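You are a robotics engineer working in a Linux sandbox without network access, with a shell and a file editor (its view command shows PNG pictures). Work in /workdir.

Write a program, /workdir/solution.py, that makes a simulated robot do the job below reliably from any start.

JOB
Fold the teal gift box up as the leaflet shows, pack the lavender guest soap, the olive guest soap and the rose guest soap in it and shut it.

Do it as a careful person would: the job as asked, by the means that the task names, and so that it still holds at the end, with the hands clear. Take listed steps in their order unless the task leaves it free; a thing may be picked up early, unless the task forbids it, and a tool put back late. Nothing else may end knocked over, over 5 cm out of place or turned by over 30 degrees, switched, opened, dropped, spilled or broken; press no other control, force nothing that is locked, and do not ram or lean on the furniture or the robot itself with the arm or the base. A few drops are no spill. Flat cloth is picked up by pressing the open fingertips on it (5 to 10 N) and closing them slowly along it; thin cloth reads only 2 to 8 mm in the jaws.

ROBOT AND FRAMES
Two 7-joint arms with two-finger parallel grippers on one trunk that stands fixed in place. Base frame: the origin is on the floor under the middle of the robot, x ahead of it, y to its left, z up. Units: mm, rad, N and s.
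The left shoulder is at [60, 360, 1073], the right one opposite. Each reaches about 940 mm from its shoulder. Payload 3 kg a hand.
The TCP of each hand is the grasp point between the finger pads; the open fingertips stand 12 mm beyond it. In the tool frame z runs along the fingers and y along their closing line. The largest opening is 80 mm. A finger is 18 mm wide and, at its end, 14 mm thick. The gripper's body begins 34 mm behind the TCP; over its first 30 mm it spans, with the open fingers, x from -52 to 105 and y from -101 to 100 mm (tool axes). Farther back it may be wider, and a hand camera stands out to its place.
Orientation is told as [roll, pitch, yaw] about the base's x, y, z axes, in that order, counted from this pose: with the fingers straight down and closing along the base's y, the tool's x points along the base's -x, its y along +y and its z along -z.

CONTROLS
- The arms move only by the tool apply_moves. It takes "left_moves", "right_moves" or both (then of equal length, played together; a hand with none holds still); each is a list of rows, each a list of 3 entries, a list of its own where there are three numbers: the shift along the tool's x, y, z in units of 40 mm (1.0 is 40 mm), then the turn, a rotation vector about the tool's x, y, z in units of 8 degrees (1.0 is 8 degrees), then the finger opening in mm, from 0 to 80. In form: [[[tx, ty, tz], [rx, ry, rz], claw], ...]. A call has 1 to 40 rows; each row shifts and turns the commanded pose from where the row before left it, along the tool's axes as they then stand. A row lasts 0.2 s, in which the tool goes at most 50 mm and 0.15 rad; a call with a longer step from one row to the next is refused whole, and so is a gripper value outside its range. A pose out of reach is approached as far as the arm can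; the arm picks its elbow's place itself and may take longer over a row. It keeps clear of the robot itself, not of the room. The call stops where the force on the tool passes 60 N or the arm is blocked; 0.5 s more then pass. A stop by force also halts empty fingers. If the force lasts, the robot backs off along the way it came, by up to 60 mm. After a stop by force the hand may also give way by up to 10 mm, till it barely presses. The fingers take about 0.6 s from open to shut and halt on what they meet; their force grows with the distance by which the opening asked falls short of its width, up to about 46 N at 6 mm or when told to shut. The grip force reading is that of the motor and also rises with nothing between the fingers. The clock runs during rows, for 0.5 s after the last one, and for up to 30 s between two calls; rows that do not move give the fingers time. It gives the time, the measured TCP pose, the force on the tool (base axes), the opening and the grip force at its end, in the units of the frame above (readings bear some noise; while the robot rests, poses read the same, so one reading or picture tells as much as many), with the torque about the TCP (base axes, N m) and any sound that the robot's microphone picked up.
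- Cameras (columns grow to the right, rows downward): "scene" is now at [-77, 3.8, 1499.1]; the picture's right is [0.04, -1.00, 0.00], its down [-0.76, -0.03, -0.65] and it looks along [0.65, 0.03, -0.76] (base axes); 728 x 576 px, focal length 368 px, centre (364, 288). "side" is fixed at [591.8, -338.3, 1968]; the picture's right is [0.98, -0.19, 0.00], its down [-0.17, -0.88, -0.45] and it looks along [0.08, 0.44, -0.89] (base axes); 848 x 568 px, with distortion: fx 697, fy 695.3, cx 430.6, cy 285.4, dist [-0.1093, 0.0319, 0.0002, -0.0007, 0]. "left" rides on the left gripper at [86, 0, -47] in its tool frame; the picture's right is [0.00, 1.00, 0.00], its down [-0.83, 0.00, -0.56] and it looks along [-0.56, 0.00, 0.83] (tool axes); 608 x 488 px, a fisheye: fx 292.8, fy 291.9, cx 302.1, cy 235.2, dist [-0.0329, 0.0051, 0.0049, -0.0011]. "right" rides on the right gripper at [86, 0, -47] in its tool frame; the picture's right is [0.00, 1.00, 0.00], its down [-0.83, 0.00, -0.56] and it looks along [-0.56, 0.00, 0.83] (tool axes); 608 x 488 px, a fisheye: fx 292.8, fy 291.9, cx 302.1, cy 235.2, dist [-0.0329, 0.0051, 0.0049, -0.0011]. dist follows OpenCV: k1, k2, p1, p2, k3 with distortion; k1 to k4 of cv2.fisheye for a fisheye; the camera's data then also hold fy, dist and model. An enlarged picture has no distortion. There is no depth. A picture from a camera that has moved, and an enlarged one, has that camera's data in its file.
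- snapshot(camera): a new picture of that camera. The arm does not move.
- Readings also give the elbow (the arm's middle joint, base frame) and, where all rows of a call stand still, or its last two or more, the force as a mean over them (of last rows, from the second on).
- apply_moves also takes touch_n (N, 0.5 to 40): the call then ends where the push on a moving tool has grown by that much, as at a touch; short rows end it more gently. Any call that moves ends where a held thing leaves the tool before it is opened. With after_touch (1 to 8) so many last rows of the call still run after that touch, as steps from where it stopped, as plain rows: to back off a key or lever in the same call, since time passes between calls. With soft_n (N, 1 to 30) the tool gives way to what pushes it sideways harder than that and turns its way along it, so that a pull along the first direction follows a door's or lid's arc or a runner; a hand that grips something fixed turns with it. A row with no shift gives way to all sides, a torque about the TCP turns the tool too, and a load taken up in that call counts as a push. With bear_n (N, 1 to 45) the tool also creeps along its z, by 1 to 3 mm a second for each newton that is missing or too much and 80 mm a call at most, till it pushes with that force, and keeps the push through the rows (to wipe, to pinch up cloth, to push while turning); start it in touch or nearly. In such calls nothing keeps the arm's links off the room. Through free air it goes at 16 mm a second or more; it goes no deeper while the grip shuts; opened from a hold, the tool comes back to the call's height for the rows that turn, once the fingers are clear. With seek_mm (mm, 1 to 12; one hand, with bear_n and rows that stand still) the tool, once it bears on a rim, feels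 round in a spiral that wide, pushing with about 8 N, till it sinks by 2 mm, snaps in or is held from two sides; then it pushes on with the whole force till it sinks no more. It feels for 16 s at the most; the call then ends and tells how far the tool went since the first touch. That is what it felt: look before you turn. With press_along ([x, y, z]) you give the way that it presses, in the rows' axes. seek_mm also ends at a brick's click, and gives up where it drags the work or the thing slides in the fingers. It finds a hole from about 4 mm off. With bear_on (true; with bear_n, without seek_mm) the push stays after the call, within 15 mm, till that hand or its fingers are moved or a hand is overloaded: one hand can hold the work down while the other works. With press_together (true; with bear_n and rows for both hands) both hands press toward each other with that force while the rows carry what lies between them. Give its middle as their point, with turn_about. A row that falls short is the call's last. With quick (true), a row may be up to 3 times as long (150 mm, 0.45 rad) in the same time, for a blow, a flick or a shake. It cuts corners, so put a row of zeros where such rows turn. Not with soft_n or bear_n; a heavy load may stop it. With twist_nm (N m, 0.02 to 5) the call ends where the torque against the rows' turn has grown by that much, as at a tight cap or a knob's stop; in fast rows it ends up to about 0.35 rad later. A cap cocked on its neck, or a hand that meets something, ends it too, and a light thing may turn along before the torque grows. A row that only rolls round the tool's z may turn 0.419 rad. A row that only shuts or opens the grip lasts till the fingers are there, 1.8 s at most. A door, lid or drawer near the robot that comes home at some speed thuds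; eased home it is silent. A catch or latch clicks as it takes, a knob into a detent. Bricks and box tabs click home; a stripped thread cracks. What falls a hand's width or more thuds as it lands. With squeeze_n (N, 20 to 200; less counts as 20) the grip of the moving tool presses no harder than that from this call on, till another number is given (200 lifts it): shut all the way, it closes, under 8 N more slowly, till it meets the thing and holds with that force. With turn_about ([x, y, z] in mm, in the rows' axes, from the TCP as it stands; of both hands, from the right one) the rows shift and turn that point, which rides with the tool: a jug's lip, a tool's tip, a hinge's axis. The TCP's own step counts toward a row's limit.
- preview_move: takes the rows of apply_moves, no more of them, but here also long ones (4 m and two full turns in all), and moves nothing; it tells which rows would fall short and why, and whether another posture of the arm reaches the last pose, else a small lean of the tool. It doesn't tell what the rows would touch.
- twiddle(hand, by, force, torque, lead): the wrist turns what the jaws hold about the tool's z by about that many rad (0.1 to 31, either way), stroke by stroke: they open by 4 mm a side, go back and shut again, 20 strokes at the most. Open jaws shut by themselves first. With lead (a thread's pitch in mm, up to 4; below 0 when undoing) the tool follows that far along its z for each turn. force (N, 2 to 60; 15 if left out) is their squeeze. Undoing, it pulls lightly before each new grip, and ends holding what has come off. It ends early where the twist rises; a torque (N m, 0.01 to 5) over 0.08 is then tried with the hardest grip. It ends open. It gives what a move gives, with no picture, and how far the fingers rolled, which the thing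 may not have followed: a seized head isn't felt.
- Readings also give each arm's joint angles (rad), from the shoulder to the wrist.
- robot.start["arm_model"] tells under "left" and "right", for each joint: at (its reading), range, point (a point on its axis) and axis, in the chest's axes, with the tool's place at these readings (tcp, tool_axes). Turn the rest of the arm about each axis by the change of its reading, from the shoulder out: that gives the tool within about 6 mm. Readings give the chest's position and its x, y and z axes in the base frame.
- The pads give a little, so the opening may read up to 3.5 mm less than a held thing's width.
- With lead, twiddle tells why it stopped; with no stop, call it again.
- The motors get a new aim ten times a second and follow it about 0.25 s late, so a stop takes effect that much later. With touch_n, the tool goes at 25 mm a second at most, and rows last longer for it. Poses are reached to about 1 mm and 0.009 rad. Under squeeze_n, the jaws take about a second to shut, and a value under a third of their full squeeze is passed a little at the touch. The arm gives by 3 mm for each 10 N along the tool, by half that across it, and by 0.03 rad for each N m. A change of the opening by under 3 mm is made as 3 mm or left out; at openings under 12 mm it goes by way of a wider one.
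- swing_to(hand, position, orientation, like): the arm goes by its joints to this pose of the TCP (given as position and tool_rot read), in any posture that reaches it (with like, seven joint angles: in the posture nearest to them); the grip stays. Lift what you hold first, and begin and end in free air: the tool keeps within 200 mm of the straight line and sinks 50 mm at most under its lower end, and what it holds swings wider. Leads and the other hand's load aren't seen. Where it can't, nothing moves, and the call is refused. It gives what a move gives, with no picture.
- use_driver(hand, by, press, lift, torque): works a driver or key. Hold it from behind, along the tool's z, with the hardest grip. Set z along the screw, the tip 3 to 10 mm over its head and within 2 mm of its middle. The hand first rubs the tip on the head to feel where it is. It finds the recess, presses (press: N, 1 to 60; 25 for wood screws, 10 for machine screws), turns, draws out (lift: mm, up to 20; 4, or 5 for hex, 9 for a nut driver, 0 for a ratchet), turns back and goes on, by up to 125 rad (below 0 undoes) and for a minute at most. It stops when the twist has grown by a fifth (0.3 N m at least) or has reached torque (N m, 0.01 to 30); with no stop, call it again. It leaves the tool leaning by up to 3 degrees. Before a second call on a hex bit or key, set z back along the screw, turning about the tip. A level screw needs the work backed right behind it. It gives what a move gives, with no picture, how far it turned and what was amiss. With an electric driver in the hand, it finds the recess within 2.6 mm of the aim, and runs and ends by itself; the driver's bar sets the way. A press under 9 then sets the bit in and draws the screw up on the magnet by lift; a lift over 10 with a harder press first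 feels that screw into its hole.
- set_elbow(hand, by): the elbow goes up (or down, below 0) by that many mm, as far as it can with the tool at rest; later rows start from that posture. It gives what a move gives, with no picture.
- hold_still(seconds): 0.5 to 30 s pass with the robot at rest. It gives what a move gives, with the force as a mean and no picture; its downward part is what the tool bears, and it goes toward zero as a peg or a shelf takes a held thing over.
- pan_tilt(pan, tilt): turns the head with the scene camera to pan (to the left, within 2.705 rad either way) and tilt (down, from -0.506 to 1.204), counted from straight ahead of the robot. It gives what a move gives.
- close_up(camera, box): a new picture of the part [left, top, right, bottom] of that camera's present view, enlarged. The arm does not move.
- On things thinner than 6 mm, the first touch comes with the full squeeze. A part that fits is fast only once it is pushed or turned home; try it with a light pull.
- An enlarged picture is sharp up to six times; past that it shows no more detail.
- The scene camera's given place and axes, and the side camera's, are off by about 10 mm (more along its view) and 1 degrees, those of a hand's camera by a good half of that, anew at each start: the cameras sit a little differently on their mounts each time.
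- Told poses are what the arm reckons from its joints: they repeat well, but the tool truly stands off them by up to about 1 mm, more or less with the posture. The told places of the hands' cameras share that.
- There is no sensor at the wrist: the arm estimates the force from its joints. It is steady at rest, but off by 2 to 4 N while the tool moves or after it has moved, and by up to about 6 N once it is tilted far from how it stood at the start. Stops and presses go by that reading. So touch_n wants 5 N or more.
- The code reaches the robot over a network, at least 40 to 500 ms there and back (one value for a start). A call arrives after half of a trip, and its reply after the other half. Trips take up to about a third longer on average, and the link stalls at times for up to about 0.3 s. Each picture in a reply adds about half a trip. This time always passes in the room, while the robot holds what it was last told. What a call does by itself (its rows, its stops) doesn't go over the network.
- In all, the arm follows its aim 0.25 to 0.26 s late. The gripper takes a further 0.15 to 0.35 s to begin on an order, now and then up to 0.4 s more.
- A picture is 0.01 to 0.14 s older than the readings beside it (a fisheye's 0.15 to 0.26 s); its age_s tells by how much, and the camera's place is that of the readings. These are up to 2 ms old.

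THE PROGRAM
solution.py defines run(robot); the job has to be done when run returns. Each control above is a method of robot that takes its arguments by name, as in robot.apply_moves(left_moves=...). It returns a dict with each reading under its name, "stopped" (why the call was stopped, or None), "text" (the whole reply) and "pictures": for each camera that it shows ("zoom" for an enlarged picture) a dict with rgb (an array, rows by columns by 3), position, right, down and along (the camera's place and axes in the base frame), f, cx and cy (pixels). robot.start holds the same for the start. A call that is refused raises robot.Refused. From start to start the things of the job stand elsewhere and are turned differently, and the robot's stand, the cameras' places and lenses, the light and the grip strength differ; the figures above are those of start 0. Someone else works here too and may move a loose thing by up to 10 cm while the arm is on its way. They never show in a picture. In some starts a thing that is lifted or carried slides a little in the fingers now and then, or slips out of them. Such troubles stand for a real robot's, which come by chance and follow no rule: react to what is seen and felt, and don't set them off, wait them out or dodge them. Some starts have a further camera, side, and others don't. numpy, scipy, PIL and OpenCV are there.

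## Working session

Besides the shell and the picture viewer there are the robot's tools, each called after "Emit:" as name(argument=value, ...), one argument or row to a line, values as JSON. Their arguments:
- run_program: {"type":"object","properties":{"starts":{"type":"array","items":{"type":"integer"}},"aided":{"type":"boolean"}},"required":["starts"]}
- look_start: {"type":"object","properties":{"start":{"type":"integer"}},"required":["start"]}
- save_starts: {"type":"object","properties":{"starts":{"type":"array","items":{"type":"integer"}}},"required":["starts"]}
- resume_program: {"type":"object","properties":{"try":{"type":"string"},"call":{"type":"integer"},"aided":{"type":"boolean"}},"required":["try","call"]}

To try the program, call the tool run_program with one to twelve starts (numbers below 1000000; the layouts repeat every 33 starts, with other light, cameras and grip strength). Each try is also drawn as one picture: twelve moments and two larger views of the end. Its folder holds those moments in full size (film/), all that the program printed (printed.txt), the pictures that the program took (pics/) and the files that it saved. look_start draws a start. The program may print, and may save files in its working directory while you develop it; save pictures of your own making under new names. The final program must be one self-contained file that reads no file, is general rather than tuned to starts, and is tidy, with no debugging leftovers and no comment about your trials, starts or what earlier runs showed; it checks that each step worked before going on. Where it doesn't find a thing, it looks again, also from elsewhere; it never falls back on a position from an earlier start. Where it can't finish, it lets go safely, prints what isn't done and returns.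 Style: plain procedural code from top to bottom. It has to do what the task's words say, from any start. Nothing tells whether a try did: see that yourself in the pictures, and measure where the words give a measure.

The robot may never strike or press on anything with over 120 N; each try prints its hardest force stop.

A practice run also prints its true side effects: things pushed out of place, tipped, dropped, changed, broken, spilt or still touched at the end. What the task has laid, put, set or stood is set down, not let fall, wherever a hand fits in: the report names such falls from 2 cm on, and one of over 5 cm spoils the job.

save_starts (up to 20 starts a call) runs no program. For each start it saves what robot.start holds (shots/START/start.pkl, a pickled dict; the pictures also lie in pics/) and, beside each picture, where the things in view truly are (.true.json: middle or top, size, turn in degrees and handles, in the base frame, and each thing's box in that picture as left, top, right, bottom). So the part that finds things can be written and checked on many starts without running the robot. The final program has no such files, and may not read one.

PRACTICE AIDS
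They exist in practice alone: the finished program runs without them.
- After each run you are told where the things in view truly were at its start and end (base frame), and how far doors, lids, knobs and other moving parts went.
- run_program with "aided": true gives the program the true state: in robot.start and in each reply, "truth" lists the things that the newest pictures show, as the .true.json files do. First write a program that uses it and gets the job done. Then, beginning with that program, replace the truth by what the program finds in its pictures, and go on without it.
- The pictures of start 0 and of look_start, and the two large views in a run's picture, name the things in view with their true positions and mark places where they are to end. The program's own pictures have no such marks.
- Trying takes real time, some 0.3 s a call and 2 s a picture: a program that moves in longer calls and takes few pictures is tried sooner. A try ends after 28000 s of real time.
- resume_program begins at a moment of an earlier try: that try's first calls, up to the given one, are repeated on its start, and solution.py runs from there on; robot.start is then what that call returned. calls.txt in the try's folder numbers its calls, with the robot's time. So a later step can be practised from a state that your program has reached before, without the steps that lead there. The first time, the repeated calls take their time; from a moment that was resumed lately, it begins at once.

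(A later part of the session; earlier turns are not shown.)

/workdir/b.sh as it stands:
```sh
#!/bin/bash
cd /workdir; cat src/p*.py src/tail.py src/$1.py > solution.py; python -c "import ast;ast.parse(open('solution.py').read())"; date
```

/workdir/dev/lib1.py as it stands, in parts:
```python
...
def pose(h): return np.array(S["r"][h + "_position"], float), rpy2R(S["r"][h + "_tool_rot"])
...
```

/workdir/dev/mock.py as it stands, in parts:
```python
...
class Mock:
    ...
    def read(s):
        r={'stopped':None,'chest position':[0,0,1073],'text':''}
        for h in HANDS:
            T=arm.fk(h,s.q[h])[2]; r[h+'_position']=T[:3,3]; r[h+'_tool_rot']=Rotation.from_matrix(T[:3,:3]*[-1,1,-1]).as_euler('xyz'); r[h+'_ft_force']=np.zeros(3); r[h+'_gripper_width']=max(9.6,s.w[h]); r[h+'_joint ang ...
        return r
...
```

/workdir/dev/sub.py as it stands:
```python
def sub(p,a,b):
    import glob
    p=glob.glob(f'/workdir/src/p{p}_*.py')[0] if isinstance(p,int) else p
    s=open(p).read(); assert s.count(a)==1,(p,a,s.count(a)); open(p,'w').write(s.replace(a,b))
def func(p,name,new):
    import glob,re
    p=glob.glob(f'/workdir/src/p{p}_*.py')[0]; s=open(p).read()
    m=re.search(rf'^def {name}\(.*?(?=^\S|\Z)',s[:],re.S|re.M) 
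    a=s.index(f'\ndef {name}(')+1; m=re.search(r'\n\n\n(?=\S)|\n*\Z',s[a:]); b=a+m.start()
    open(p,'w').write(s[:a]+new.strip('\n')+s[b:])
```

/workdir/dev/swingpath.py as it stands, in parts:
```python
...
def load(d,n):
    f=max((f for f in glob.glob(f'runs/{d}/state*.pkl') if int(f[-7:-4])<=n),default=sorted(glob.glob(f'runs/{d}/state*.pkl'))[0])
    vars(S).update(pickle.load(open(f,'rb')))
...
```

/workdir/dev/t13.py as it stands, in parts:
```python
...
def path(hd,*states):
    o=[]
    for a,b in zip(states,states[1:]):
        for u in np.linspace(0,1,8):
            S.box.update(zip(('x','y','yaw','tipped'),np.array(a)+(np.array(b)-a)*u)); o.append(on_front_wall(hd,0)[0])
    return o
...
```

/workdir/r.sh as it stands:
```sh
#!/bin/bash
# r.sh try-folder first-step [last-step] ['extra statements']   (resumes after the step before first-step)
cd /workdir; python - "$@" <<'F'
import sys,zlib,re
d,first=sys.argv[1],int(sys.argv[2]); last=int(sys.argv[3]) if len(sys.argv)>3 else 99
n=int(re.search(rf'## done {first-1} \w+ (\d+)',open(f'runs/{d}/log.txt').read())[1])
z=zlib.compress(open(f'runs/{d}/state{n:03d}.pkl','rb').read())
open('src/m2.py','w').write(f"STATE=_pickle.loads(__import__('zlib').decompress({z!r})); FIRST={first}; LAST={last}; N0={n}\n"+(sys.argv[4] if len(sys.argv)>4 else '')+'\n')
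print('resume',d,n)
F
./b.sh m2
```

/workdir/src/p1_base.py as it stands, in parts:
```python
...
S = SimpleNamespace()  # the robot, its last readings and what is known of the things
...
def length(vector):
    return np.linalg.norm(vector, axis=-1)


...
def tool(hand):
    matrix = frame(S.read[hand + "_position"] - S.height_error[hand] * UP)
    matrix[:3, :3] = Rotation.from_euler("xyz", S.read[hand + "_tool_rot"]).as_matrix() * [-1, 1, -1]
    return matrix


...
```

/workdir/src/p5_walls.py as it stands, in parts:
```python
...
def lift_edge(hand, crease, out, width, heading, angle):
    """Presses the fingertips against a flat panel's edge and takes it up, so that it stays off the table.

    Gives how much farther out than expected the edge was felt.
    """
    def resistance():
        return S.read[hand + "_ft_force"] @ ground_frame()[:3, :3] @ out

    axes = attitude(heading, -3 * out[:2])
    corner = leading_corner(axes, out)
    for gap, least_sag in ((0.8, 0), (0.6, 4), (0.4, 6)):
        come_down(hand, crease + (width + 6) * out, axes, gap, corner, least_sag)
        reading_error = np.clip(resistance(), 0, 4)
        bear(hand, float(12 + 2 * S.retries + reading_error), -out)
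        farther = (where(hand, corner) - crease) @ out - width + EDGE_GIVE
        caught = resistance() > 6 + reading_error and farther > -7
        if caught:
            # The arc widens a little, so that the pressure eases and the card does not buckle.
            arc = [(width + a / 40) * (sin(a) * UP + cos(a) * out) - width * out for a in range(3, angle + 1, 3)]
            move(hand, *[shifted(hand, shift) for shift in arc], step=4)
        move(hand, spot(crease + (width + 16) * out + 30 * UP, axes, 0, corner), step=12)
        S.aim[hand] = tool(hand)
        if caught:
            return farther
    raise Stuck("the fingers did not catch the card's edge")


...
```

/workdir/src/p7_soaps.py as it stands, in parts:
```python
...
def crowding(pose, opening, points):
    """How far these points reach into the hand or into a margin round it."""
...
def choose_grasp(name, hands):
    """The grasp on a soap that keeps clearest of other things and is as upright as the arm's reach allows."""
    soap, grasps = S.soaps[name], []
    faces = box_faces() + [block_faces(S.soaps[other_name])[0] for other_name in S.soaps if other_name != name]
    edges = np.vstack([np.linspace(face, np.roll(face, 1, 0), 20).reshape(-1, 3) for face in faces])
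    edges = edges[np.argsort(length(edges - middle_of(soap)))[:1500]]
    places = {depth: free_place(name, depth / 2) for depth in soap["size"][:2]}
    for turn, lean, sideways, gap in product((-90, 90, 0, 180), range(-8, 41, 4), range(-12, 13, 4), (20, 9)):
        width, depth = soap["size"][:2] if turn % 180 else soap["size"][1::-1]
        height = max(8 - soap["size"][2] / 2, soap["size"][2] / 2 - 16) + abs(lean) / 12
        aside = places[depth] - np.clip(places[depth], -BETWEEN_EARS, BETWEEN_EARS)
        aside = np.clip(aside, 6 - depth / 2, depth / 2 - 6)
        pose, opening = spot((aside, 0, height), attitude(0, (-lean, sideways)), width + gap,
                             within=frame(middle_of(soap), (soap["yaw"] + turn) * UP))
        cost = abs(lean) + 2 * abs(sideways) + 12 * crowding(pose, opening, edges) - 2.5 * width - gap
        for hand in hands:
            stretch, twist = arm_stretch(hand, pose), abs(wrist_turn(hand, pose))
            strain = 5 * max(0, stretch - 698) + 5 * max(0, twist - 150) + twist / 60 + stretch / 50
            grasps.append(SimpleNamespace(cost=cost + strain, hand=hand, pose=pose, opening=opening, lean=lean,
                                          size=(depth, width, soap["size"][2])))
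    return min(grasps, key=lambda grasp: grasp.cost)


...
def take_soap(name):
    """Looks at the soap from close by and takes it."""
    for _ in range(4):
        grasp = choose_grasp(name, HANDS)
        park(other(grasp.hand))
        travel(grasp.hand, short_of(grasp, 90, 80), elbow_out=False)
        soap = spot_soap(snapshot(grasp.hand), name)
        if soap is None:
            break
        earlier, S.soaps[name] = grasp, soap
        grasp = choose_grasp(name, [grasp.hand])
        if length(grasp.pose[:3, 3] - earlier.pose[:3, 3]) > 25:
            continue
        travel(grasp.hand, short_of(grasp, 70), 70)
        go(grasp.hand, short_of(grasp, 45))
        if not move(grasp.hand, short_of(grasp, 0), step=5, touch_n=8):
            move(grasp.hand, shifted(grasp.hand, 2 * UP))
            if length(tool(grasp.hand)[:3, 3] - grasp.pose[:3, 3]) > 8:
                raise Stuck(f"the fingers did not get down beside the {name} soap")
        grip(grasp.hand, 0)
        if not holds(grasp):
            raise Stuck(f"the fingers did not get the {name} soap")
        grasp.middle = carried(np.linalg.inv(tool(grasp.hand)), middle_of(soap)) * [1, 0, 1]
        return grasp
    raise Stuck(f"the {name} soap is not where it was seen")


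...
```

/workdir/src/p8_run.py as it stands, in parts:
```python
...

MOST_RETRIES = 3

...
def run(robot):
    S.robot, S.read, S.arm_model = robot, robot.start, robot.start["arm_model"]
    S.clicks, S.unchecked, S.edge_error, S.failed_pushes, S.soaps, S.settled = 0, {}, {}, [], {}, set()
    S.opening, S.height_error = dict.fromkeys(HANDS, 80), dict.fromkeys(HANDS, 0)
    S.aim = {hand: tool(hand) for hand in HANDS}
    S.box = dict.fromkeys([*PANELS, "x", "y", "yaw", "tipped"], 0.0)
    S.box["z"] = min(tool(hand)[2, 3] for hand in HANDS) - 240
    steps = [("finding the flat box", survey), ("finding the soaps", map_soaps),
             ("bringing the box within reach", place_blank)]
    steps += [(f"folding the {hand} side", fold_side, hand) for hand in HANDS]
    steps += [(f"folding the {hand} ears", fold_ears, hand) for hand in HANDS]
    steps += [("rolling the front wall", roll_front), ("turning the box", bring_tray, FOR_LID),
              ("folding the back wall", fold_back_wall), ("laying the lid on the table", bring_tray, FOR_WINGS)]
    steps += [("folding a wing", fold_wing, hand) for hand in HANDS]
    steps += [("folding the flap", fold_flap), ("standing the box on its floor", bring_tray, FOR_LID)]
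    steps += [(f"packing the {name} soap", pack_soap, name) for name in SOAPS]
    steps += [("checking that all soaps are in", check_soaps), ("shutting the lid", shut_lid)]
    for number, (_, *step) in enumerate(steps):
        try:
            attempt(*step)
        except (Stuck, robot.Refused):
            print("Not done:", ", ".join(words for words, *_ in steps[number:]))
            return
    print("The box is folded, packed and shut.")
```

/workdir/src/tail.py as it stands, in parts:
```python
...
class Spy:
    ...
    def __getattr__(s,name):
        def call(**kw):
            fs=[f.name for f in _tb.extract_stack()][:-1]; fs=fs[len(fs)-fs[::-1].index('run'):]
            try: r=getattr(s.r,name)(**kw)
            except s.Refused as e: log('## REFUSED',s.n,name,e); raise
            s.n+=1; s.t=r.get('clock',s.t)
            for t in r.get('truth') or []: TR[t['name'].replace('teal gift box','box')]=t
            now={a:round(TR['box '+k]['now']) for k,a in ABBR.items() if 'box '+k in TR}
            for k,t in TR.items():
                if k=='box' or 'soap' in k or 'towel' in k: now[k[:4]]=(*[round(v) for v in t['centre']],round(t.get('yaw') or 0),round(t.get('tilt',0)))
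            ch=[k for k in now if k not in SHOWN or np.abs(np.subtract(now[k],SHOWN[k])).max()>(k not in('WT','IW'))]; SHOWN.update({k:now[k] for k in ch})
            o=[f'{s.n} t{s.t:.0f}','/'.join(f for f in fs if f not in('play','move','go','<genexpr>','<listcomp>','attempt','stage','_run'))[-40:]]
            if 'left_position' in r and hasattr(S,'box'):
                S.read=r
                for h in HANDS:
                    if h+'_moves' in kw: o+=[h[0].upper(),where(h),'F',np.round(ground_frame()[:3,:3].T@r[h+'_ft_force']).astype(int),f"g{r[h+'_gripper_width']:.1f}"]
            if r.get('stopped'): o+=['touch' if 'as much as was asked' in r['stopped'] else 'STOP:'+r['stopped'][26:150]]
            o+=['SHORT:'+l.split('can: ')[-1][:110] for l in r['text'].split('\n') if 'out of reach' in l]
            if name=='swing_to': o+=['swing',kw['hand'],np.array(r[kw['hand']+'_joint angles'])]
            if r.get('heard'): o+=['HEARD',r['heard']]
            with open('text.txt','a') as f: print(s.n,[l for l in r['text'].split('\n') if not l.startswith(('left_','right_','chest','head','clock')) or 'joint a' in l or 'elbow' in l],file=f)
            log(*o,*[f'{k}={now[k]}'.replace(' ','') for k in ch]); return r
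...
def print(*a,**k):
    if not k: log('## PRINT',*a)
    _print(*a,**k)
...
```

View /tmp/a.png

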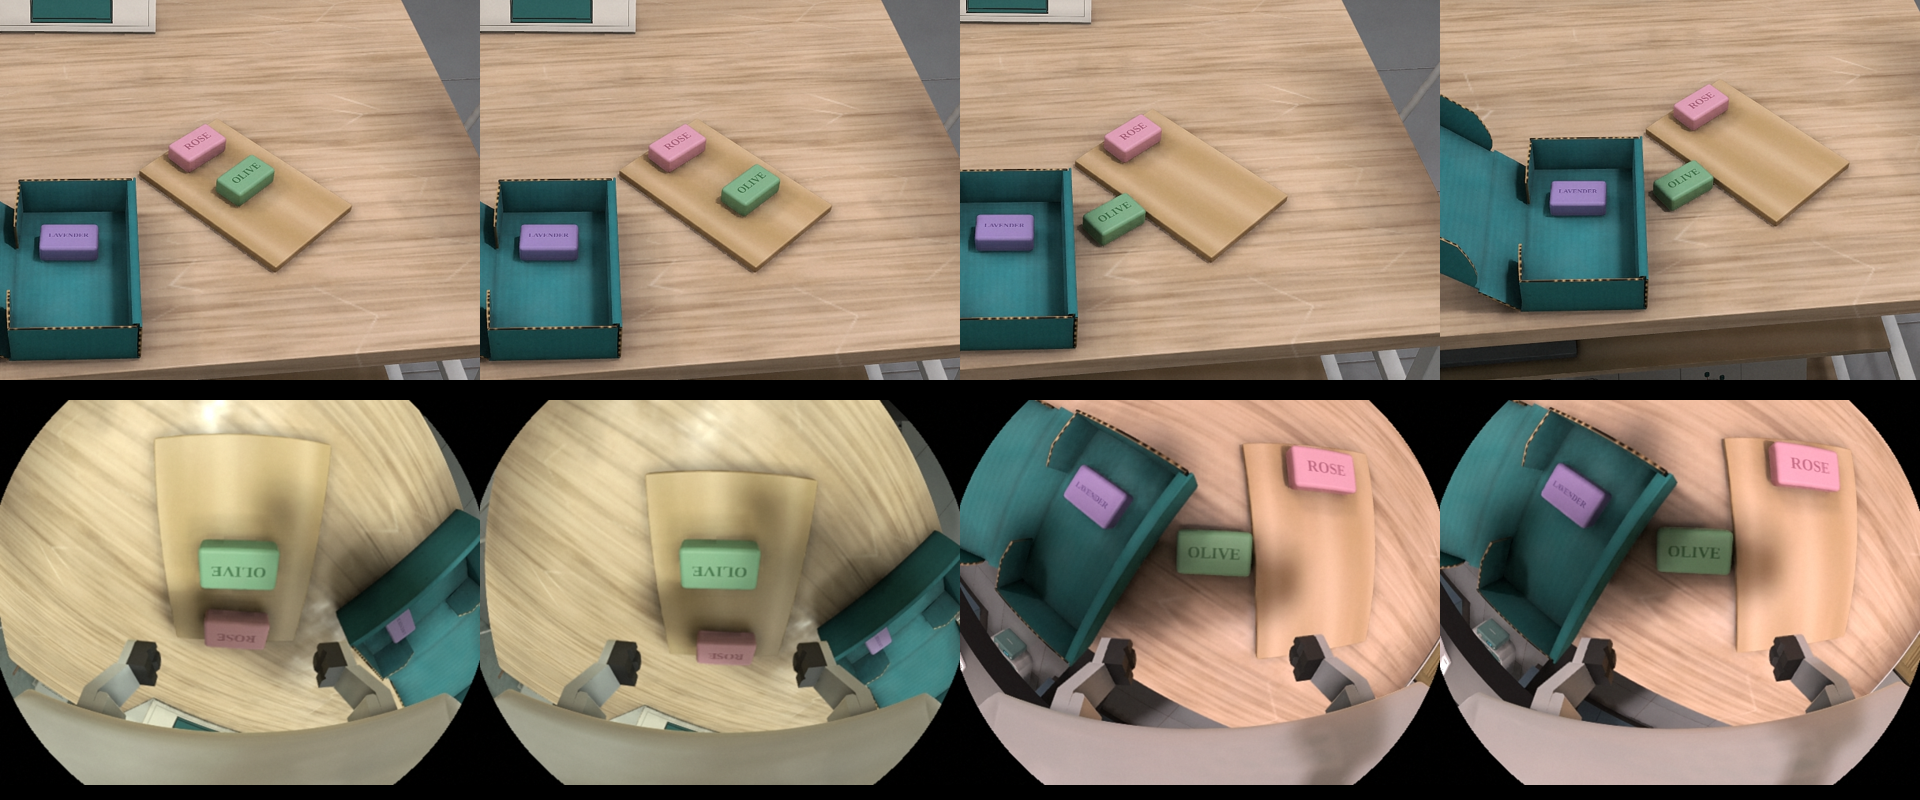

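View /workdir/runs/110_start1007/film.png

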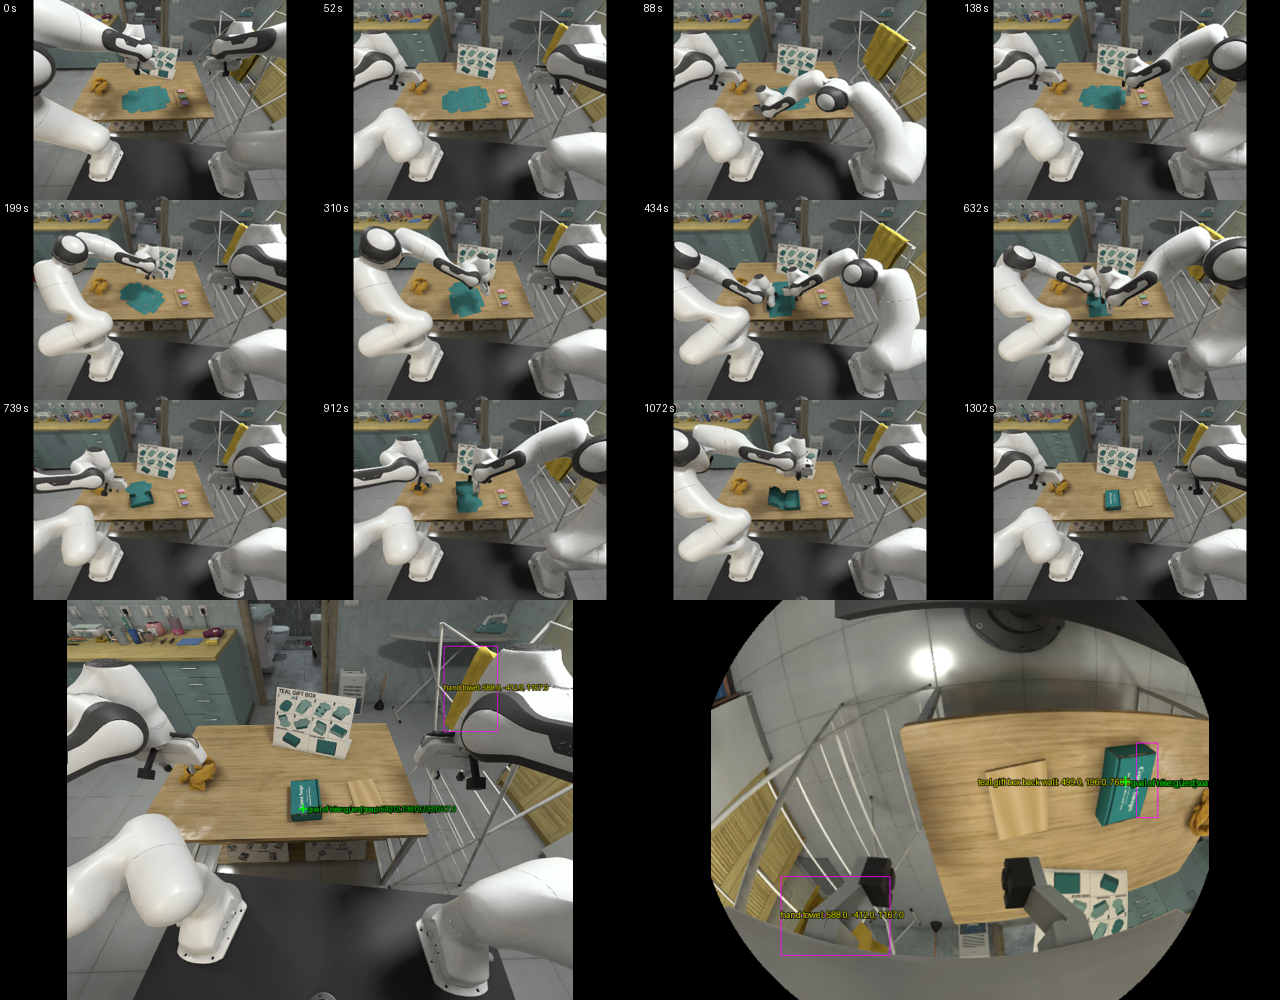

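```bash
cd /workdir && cat runs/110_start1007/printed.txt; cat src/p6_lid.py; ls runs/110_start1007/ runs/110_start1007/film
```

```text
bring_tray: the box was not carried all the way
The box is folded, packed and shut.
# ---------------------------------------------------------------- back wall, wings and flap

SHUT = {"back wall": 90, "lid": 90, "flap": 90}
SHUT_SIZE = (197.4, 127.7, 52.4)
TUCKED_IN = 25  # with the flap behind the front wall, the lid stands out of the box's outline by less than this


def on_front_wall(heading, opening, height=30):
    return spot((0, FRONT, height), attitude(heading), opening, within=tray_frame())


def take_tray(heading):
    """Takes the box by its front wall."""
    travel("left", on_front_wall(heading, 40, 70))
    go("left", on_front_wall(heading, 40), step=8, touch_n=8)
    if not 6 < grip("left", 0) < 14:
        raise Stuck("the fingers did not get the front wall")


def carry_tray(heading, goal):
    """Slides, turns and tips the box that the left hand holds."""
    changes = {key: value - S.box[key] for key, value in goal.items()}
    most_in_a_row = {"x": 15, "y": 15, "yaw": 4, "back wall": 4, "tipped": 0.04}
    rows = int(max(abs(change) / most_in_a_row[key] for key, change in changes.items())) + 1
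    states, path = [], []
    for left_to_go in np.linspace(1, 0, rows + 1)[1:]:
        S.box.update({key: goal[key] - left_to_go * change for key, change in changes.items()})
        states.append(dict(S.box))
        path.append(on_front_wall(heading, 0))
    if not move("left", *path) or S.read["left_gripper_width"] < 6:
        S.box.update(states[np.argmin([length(pose[:3, 3] - tool("left")[:3, 3]) for pose, _ in path])])
        S.unchecked["tipped"] = 1
        raise Stuck("the box was not carried all the way")


def leave_tray(heading):
    """Lets go of the box and presses the inner wall down, which carrying the box by it draws up a little."""
    grip("left", 40)
    go("left", on_front_wall(heading, 40, 75), step=12)
    if not S.box["tipped"]:
        press_on("left", (0, FRONT + 2, RIM), attitude(heading), 0, 30)
        wait(4)
    look()


def bring_tray(needs):
    """Brings the box to a place that suits the next stage of the work."""
    x, y, yaw = best_place(needs)
    turn = wrap(yaw - S.box["yaw"])
    heading = min((0, 180), key=lambda h: abs(wrap(wrist_turn("left", on_front_wall(h, 0)[0]) + turn / 2)))
    take_tray(heading)
    if needs["tipped"]:
        S.box["back wall"] = BACK_BEND
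    carry_tray(heading, {"x": x, "y": y, "yaw": S.box["yaw"] + turn, "tipped": needs["tipped"]})
    leave_tray(heading)


def fold_back_wall():
    """Tips the tray up against the back wall, which the table holds, and sets it back on its floor."""
    take_tray(180)
    S.unchecked["back wall"] = BACK_BEND
    carry_tray(180, {"tipped": 1, "back wall": 92})
    wait(3)
    carry_tray(180, {"tipped": 0, "back wall": BACK_BEND})
    leave_tray(180)
    if S.box["back wall"] < BACK_BEND - 12:
        raise Stuck("the back wall did not stay folded")


def fold_wing(hand):
    side = side_of(hand)
    name = "left wing" if side < 0 else "right wing"
    hold_down(other(hand), 63, 196, 12, 20)
    fold_panel(hand, name, (side * 92, 189, 0), 90 - 90 * side, 40, (90, 90), 7, 160, 5)


def fold_flap():
    """Leaves the flap short of square, so that it will press against the front wall and hold the lid shut."""
    hold_down("left", 12, 148, 8, 36, 30)
    heading = 90 - 90 * side_of("right")
    fold_panel("right", "flap", (side_of("right") * 60, 222.7, 0), 90, 40, (heading, heading), 8, 120, 1)


def tuck_flap():
    """The left hand pushes the lid over while the right one first holds the box and then bends the flap in."""
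    def along(angle):
        return np.array([0, cos(angle), sin(angle)])

    def behind_lid(angle, shift=(0, 0, 0)):
        opening, lean = np.interp(angle, [70, 110], [0, 80]), np.interp(angle, [163, 178], [38, 25])
        point = BACK_CREASE + np.interp(angle, [40, 75], [155, 128]) * along(angle)
        if angle > 90:
            point = LID_CREASE + 80 * along(angle)
        return spot(point + CARD / 2 * along(angle - 90) + shift, attitude(180, (0, lean)), opening,
                    (0, -opening / 2 - FINGER_THICKNESS, TIP[2]))

    def on_flap(lid, flap, gap=CARD / 2):
        point = LID_CREASE + 113 * along(lid) + 21 * along(lid + flap) + gap * along(lid + flap - 90)
        return spot(point, axes, 50, corner)

    axes, corner = attitude(270, (0, -33)), (-FINGER_HALF_WIDTH, 0, TIP[2])
    travel("right", spot((0, FRONT, clear_height()), axes, 50), elbow_out=False)
    press_on("right", (0, FRONT - 0.5, RIM), axes, 50, 15, corner)
    first = min(S.box["back wall"] - 9, 80)
    travel("left", behind_lid(first, (0, 15, 0)))
    go("left", *[behind_lid(angle) for angle in np.linspace(first, 90, 20)], touch_n=15)
    go("left", *[behind_lid(angle) for angle in range(94, 130, 5)], touch_n=15)
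    move("right", shifted("right", 10 * UP))
    S.aim["right"] = tool("right")
    go("right", shifted("right", (0, -45, 11)), step=12)
    go("left", *[behind_lid(angle) for angle in range(134, 151, 4)], touch_n=15)
    go("right", on_flap(150, 60, 45), on_flap(150, 60, 6), step=8)
    angles = [*np.linspace((150, 60), (152, 112), 12), *np.linspace((153, 112), (163, 112), 8)]
    play({"left": [behind_lid(lid) for lid, _ in angles], "right": [on_flap(*both) for both in angles]})
    go("right", shifted("right", (0, -60, 30)), step=20)
    park("right")
    move("left", *[behind_lid(angle) for angle in range(166, 179, 3)], touch_n=15)
    wait(6)
    go("left", shifted("left", (0, 15, 25)), shifted("left", (0, 130, 35)), step=8)


def lid_excess():
    """Finds the box as if it were shut, and gives how far its card stands out of that outline."""
    rise("left", 200)
    wait(3)
    park(*HANDS)
    block = {**S.box, "z": S.box["z"] + RIM / 2, "size": SHUT_SIZE}
    view = close_up(np.vstack(block_faces(block)), 60)
    size = scale(view, middle_of(block))
    slit = np.ones((2 * int(5 / size) + 1,) * 2)  # covers the lettering and the dark gap round the lid
    field = cv2.morphologyEx(box_field(view), cv2.MORPH_CLOSE, slit)
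    if fit(view, field, partial(block_faces, block), place_unknowns(block), 30) < 0.4:
        return np.inf
    inside = silhouette(view, block_faces(block)) > 0
    parts = cv2.connectedComponents(broad_parts(field > 0, 5) | inside)[1]
    excess = distance_from(inside, size)[parts == parts[inside].max()].max()
    if excess < TUCKED_IN:
        S.box.update(SHUT, x=block["x"], y=block["y"], yaw=block["yaw"])
    return excess


def shut_lid():
    S.unchecked.update(SHUT)
    if S.box["back wall"] + S.box["lid"] < 160:
        tuck_flap()
    excess = lid_excess()
    for force in (15, 18, 21):
        if excess > TUCKED_IN:
            break
        travel("left", spot((0, -35, RIM + 45), attitude(90), 60))
        move("left", spot((0, -35, RIM + 1), attitude(90), 60), step=4, touch_n=force)
        wait(4)
        excess = lid_excess()
        if excess < 3:
            return
    raise Stuck("the lid did not stay shut")


runs/110_start1007/:
calls.txt
film
film.png
pics
printed.txt
solution.py

runs/110_start1007/film:
00_0s.png
01_52s.png
02_88s.png
03_138s.png
04_199s.png
05_310s.png
06_434s.png
07_632s.png
08_739s.png
09_912s.png
10_1072s.png
11_1302s.png
```

```bash
cd /workdir && python - <<'F'
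exec(open('dev/sub.py').read())
sub(7,'''        cost = abs(lean) + 2 * abs(sideways) + 12 * crowding(pose, opening, edges) - 2.5 * width - gap
''','''        cost = abs(lean) + 2 * abs(sideways) + 12 * crowding(pose, opening, edges) - 2.5 * width - gap
        cost += 150 * S.blocked_grasps.count((name, width))
''')
sub(7,'''            if length(tool(grasp.hand)[:3, 3] - grasp.pose[:3, 3]) > 8:
''','''            if length(tool(grasp.hand)[:3, 3] - grasp.pose[:3, 3]) > 8:
                S.blocked_grasps.append((name, grasp.size[1]))
''')
sub(8,'''    S.clicks, S.unchecked, S.edge_error, S.failed_pushes, S.soaps, S.settled = 0, {}, {}, [], {}, set()
''','''    S.clicks, S.unchecked, S.edge_error, S.failed_pushes = 0, {}, {}, []
    S.soaps, S.settled, S.blocked_grasps = {}, set(), []
''')
sub(8,'MOST_RETRIES = 3','MOST_RETRIES = 5')
sub(5,'float(12 + 2 * S.retries + reading_error)','float(min(18, 12 + 2 * S.retries) + reading_error)')
F
sed -i "s/if k=='box' or 'soap' in k or 'towel' in k: now/if 'towel' in k and t.get('corners') is not None: now['towel']=tuple(np.round(np.ravel(t['corners'])).astype(int).tolist())\n                if k=='box' or 'soap' in k or 'towel' in k: now/" src/tail.py; grep -n towel src/tail.py; python - <<'F'
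import json,glob
f=sorted(glob.glob('/workdir/shots/*/pics/000_scene.true.json'))[0]
for t in json.load(open(f)):
    if 'towel' in str(t): print(t)
F
./b.sh m1
```

```text
20:                if 'towel' in k and t.get('corners') is not None: now['towel']=tuple(np.round(np.ravel(t['corners'])).astype(int).tolist())
21:                if k=='box' or 'soap' in k or 'towel' in k: now[k[:4]]=(*[round(v) for v in t['centre']],round(t.get('yaw') or 0),round(t.get('tilt',0)))
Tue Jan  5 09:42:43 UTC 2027
```

```bash
cd /workdir && python - <<'F'
import json,glob,pickle,sys
sys.path.insert(0,'.')
for f in sorted(glob.glob('/workdir/runs/107_start1049/look*.pkl'))[:1]:
    v=pickle.load(open(f,'rb'))
    print(v[-1].get('hand towel'))
F
```

```text
{'name': 'hand towel', 'centre': [675.0, -394.0, 1167.0], 'corners': [[799.0, -389.0, 1278.0], [796.0, -369.0, 1213.0], [557.0, -400.0, 1050.0], [548.0, -413.0, 1115.0]], 'top_z': 1291.0, 'own_corners': [[555.0, -411.0, 1039.0], [793.0, -392.0, 1041.0], [789.0, -369.0, 1049.0], [557.0, -400.0, 1050.0]], 'lies_open': 0.06}
```

```bash
cd /workdir && sed -i "s/t.get('corners') is not None/t.get('own_corners') is not None/; s/np.ravel(t\['corners'\])/np.ravel(t['own_corners'])/" src/tail.py && ./b.sh m1
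```

```text
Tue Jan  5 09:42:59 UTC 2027
```

Emit:
run_program(
  starts=[1007,1009],
  aided=true,
)

```text
start 1007: the program ran to its end; ended at 1328 s after 632 calls; force stops 0; side effects: none; picture: runs/111_start1007/film.png
truly, at the start (base frame, mm): teal gift box middle [552.0, 159.0, 736.0], turned 18.0 degrees; lavender guest soap middle [504.0, -148.0, 755.0], turned -73.0 degrees; teal gift box inside top [552.0, 161.0, 737.0], turned 18.0 degrees; olive guest soap middle [574.0, -131.0, 755.0], turned -76.0 degrees; rose guest soap middle [644.0, -114.0, 755.0], turned -79.0 degrees; hand towel middle [588.0, -412.0, 1167.0], its own corners [[468.0, -430.0, 1039.0], [706.0, -408.0, 1041.0], [701.0, -385.0, 1049.0], [470.0, -419.0, 1050.0]], 6% lying open; teal gift box back wall middle [526.0, 241.0, 736.0], turned to -0.0 degrees (shut 90.0, open 0.0); teal gift box left back ear middle [412.0, 204.0, 736.0], turned to 0.0 degrees (shut 90.0, open 0.0); teal gift box left side middle [437.0, 123.0, 736.0], turned to 0.0 degrees (shut 90.0, open 0.0); teal gift box lid middle [502.0, 318.0, 736.0], turned to -0.0 degrees (shut 90.0, open 0.0); teal gift box front wall middle [578.0, 78.0, 736.0], turned to -0.0 degrees (shut 90.0, open 0.0); teal gift box left lid wing middle [397.0, 287.0, 736.0], turned to 0.0 degrees (shut 90.0, open 0.0); teal gift box right back ear middle [641.0, 277.0, 736.0], turned to 0.0 degrees (shut 90.0, open 0.0); teal gift box right side middle [667.0, 196.0, 736.0], turned to 0.0 degrees (shut 90.0, open 0.0); teal gift box left front ear middle [464.0, 40.0, 736.0], turned to -0.0 degrees (shut 90.0, open 0.0); teal gift box wall top middle [586.0, 51.0, 736.0], turned to -0.0 degrees (shut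 90.0, open 0.0)
truly, at the end (base frame, mm): teal gift box middle [512.0, 137.0, 736.0], turned 10.0 degrees; lavender guest soap middle [553.0, 153.0, 748.0], turned -81.0 degrees; teal gift box inside top [512.0, 139.0, 737.0], turned 10.0 degrees; olive guest soap middle [513.0, 145.0, 748.0], turned -81.0 degrees; rose guest soap middle [473.0, 138.0, 748.0], turned -81.0 degrees; hand towel middle [588.0, -412.0, 1167.0], its own corners [[469.0, -430.0, 1038.0], [705.0, -410.0, 1040.0], [701.0, -384.0, 1050.0], [470.0, -416.0, 1050.0]], 6% lying open; teal gift box left back ear middle [433.0, 183.0, 760.0], turned to 89.8 degrees (shut 90.0, open 0.0); teal gift box back wall middle [502.0, 198.0, 760.0], turned to 90.3 degrees (shut 90.0, open 0.0)
truly, parts that move: teal gift box back wall turns from 90 (shut) to 0 (open) degrees: -0 at the start, -0.5 to 90.5 on the way, 90.3 at the end; teal gift box left back ear turns from 90 (shut) to 0 (open) degrees: 0 at the start, 0 to 147.8 on the way, 89.8 at the end; teal gift box left side turns from 90 (shut) to 0 (open) degrees: 0 at the start, 0 to 133.7 on the way, 89.5 at the end; teal gift box lid turns from 90 (shut) to 0 (open) degrees: -0 at the start, -0.4 to 92.5 on the way, 92.5 at the end; teal gift box front wall turns from 90 (shut) to 0 (open) degrees: -0 at the start, -0 to 95.6 on the way, 89.4 at the end; teal gift box left lid wing turns from 90 (shut) to 0 (open) degrees: 0 at the start, 0 to 159.9 on the way, 93.5 at the end; teal gift box right back ear turns from 90 (shut) to 0 (open) degrees: 0 at the start, 0 to 150.1 on the way, 89.8 at the end; teal gift box right side turns from 90 (shut) to 0 (open) degrees: 0 at the start, 0 to 133.8 on the way, 89.5 at the end
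The box is folded, packed and shut.

start 1009: the program ran to its end; ended at 1231 s after 550 calls; force stops 0; side effects: none; picture: runs/111_start1009/film.png
truly, at the start (base frame, mm): teal gift box middle [578.0, 254.0, 747.0], turned 20.0 degrees; lavender guest soap middle [659.0, -68.0, 766.0], turned -35.0 degrees; teal gift box inside top [578.0, 256.0, 748.0], turned 20.0 degrees; olive guest soap middle [703.0, -11.0, 766.0], turned -38.0 degrees; rose guest soap middle [747.0, 46.0, 766.0], turned -41.0 degrees; teal gift box left back ear middle [436.0, 294.0, 747.0], turned to 0.0 degrees (shut 90.0, open 0.0); teal gift box left lid wing middle [418.0, 377.0, 747.0], turned to 0.0 degrees (shut 90.0, open 0.0); soap drying board middle [703.0, -11.0, 750.0], turned -38.0 degrees; hand towel middle [744.0, -344.0, 1178.0], its own corners [[627.0, -376.0, 1050.0], [861.0, -327.0, 1052.0], [854.0, -305.0, 1060.0], [628.0, -364.0, 1061.0]], 6% lying open; teal gift box left side middle [465.0, 214.0, 747.0], turned to 0.0 degrees (shut 90.0, open 0.0); teal gift box back wall middle [550.0, 335.0, 747.0], turned to -0.0 degrees (shut 90.0, open 0.0); teal gift box lid middle [523.0, 411.0, 747.0], turned to -0.0 degrees (shut 90.0, open 0.0); teal gift box left front ear middle [494.0, 131.0, 747.0], turned to -0.0 degrees (shut 90.0, open 0.0); teal gift box lid flap middle [497.0, 482.0, 747.0], turned to 0.0 degrees (shut 90.0, open 0.0); teal gift box inner wall middle [625.0, 122.0, 747.0], turned to -0.0 degrees (shut 90.0, open 0.0); teal gift box wall top middle [616.0, 148.0, 747.0], turned to -0.0 degrees (shut 90.0, open 0.0)
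truly, at the end (base frame, mm): teal gift box middle [552.0, 143.0, 747.0], turned 10.0 degrees; lavender guest soap middle [592.0, 158.0, 759.0], turned -81.0 degrees; teal gift box inside top [552.0, 145.0, 748.0], turned 10.0 degrees; olive guest soap middle [550.0, 151.0, 759.0], turned -82.0 degrees; rose guest soap middle [510.0, 144.0, 759.0], turned 99.0 degrees; hand towel middle [744.0, -344.0, 1178.0], its own corners [[627.0, -376.0, 1050.0], [861.0, -327.0, 1052.0], [854.0, -305.0, 1060.0], [628.0, -364.0, 1061.0]], 6% lying open; teal gift box left back ear middle [474.0, 189.0, 771.0], turned to 89.4 degrees (shut 90.0, open 0.0); teal gift box back wall middle [542.0, 205.0, 771.0], turned to 87.6 degrees (shut 90.0, open 0.0)
truly, parts that move: teal gift box left back ear turns from 90 (shut) to 0 (open) degrees: 0 at the start, 0 to 148.5 on the way, 89.4 at the end; teal gift box left lid wing turns from 90 (shut) to 0 (open) degrees: 0 at the start, 0 to 159.4 on the way, 92.1 at the end; teal gift box left side turns from 90 (shut) to 0 (open) degrees: 0 at the start, 0 to 133.5 on the way, 89.8 at the end; teal gift box back wall turns from 90 (shut) to 0 (open) degrees: -0 at the start, -0.5 to 90.5 on the way, 87.6 at the end; teal gift box lid turns from 90 (shut) to 0 (open) degrees: -0 at the start, -0.5 to 95.6 on the way, 95.6 at the end; teal gift box left front ear turns from 90 (shut) to 0 (open) degrees: -0 at the start, -0 to 128.3 on the way, 89.6 at the end; teal gift box lid flap turns from 90 (shut) to 0 (open) degrees: 0 at the start, 0 to 113.3 on the way, 84 at the end; teal gift box inner wall turns from 90 (shut) to 0 (open) degrees: -0 at the start, -0.8 to 108.1 on the way, 86.8 at the end
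The box is folded, packed and shut.
```

```bash
cd /workdir; grep -n "towel=\|PRINT\|STOP" runs/111_start1007/log.txt | cut -c1-260; echo; grep -n "towel=\|PRINT\|STOP" runs/111_start1009/log.txt | cut -c1-260; cat runs/111_start100[79]/printed.txt
```

```text
1:1 t1 survey L [378.2 241.9 227.6] F [-1  1  1] g80.0 LS=0 LFE=0 LBE=0 FW=0 BW=0 LID=0 LW=0 RW=0 FL=0 box=(552,159,736,18,0) lave=(504,-148,755,-73,0) oliv=(574,-131,755,-76,0) rose=(644,-114,755,-79,0) towel=(469,-430,1038,705,-410,1040,701,-384,1050,471,-41
379:342 t718 roll_front R [ 65.2 -46.9  16.2] F [-2  0  0] g27.6 STOP:nd): the held thing left the tool; the commanded pose is now the measured one LS=88 RS=88 LFE=90 RFE=90 FW=88 WT=63 IW=95 box=(504,266,736,-80,0)
718:## PRINT The box is folded, packed and shut.

1:1 t1 survey L [397.6 319.8 291.3] F [ 0 -1  0] g79.9 LS=0 LFE=0 LBE=0 WT=0 IW=0 BW=0 LID=0 LW=0 FL=0 box=(578,254,747,20,0) lave=(659,-68,766,-35,0) oliv=(703,-11,766,-38,0) rose=(747,46,766,-41,0) soap=(703,-11,750,-38,0) towel=(627,-376,1050,861,-327,1052,
290:259 t586 roll_front R [ 65.5 -48.5  22.6] F [ 0  0 -2] g26.6 STOP:nd): the held thing left the tool; the commanded pose is now the measured one FW=90 IW=50
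630:## PRINT The box is folded, packed and shut.
The box is folded, packed and shut.
The box is folded, packed and shut.
```

```bash
cd /workdir && ./r.sh 111_start1009 17 20 "STATE['box']['y']+=7; STATE['box']['x']-=1"
```

```text
resume 111_start1009 450
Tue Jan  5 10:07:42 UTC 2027
```

Emit:
resume_program(
  try="110_start1009",
  call=488,
  aided=true,
)

```text
start 1009: the program ran to its end; ended at 1352 s after 130 calls; force stops 0; side effects: none; picture: runs/112_start1009/film.png
truly, at the start (base frame, mm): teal gift box middle [578.0, 254.0, 747.0], turned 20.0 degrees; lavender guest soap middle [659.0, -68.0, 766.0], turned -35.0 degrees; teal gift box inside top [578.0, 256.0, 748.0], turned 20.0 degrees; olive guest soap middle [703.0, -11.0, 766.0], turned -38.0 degrees; rose guest soap middle [747.0, 46.0, 766.0], turned -41.0 degrees; teal gift box left back ear middle [436.0, 294.0, 747.0], turned to 0.0 degrees (shut 90.0, open 0.0); teal gift box left lid wing middle [418.0, 377.0, 747.0], turned to 0.0 degrees (shut 90.0, open 0.0); soap drying board middle [703.0, -11.0, 750.0], turned -38.0 degrees; hand towel middle [744.0, -344.0, 1178.0], its own corners [[627.0, -376.0, 1050.0], [861.0, -327.0, 1052.0], [854.0, -305.0, 1060.0], [628.0, -364.0, 1061.0]], 6% lying open; teal gift box left side middle [465.0, 214.0, 747.0], turned to 0.0 degrees (shut 90.0, open 0.0); teal gift box back wall middle [550.0, 335.0, 747.0], turned to -0.0 degrees (shut 90.0, open 0.0); teal gift box lid middle [523.0, 411.0, 747.0], turned to -0.0 degrees (shut 90.0, open 0.0); teal gift box left front ear middle [494.0, 131.0, 747.0], turned to -0.0 degrees (shut 90.0, open 0.0); teal gift box lid flap middle [497.0, 482.0, 747.0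], turned to 0.0 degrees (shut 90.0, open 0.0); teal gift box inner wall middle [625.0, 122.0, 747.0], turned to -0.0 degrees (shut 90.0, open 0.0); teal gift box wall top middle [616.0, 148.0, 747.0], turned to -0.0 degrees (shut 90.0, open 0.0)
truly, at the end (base frame, mm): teal gift box middle [547.0, 151.0, 747.0], turned 8.0 degrees; lavender guest soap middle [587.0, 162.0, 759.0], turned -83.0 degrees; teal gift box inside top [547.0, 153.0, 748.0], turned 8.0 degrees; olive guest soap middle [535.0, 156.0, 759.0], turned 8.0 degrees; rose guest soap middle [486.0, 148.0, 759.0], turned 97.0 degrees; hand towel middle [744.0, -344.0, 1178.0], its own corners [[627.0, -376.0, 1050.0], [861.0, -327.0, 1052.0], [854.0, -305.0, 1060.0], [628.0, -364.0, 1061.0]], 6% lying open; teal gift box left back ear middle [470.0, 199.0, 771.0], turned to 89.4 degrees (shut 90.0, open 0.0); teal gift box back wall middle [538.0, 213.0, 771.0], turned to 87.9 degrees (shut 90.0, open 0.0)
truly, parts that move: teal gift box left back ear turns from 90 (shut) to 0 (open) degrees: 0 at the start, -1 to 147.7 on the way, 89.4 at the end; teal gift box left lid wing turns from 90 (shut) to 0 (open) degrees: 0 at the start, 0 to 159.2 on the way, 92 at the end; teal gift box left side turns from 90 (shut) to 0 (open) degrees: 0 at the start, 0 to 134.7 on the way, 89.7 at the end; teal gift box back wall turns from 90 (shut) to 0 (open) degrees: -0 at the start, -0.5 to 90.5 on the way, 87.9 at the end; teal gift box lid turns from 90 (shut) to 0 (open) degrees: -0 at the start, -0.6 to 95.3 on the way, 95.3 at the end; teal gift box left front ear turns from 90 (shut) to 0 (open) degrees: -0 at the start, -1 to 129.2 on the way, 89.6 at the end; teal gift box lid flap turns from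 90 (shut) to 0 (open) degrees: 0 at the start, 0 to 114.7 on the way, 84.4 at the end; teal gift box inner wall turns from 90 (shut) to 0 (open) degrees: -0 at the start, -0.8 to 108.2 on the way, 87.1 at the end
pack_soap: the fingers did not get down beside the olive soap
The box is folded, packed and shut.
```

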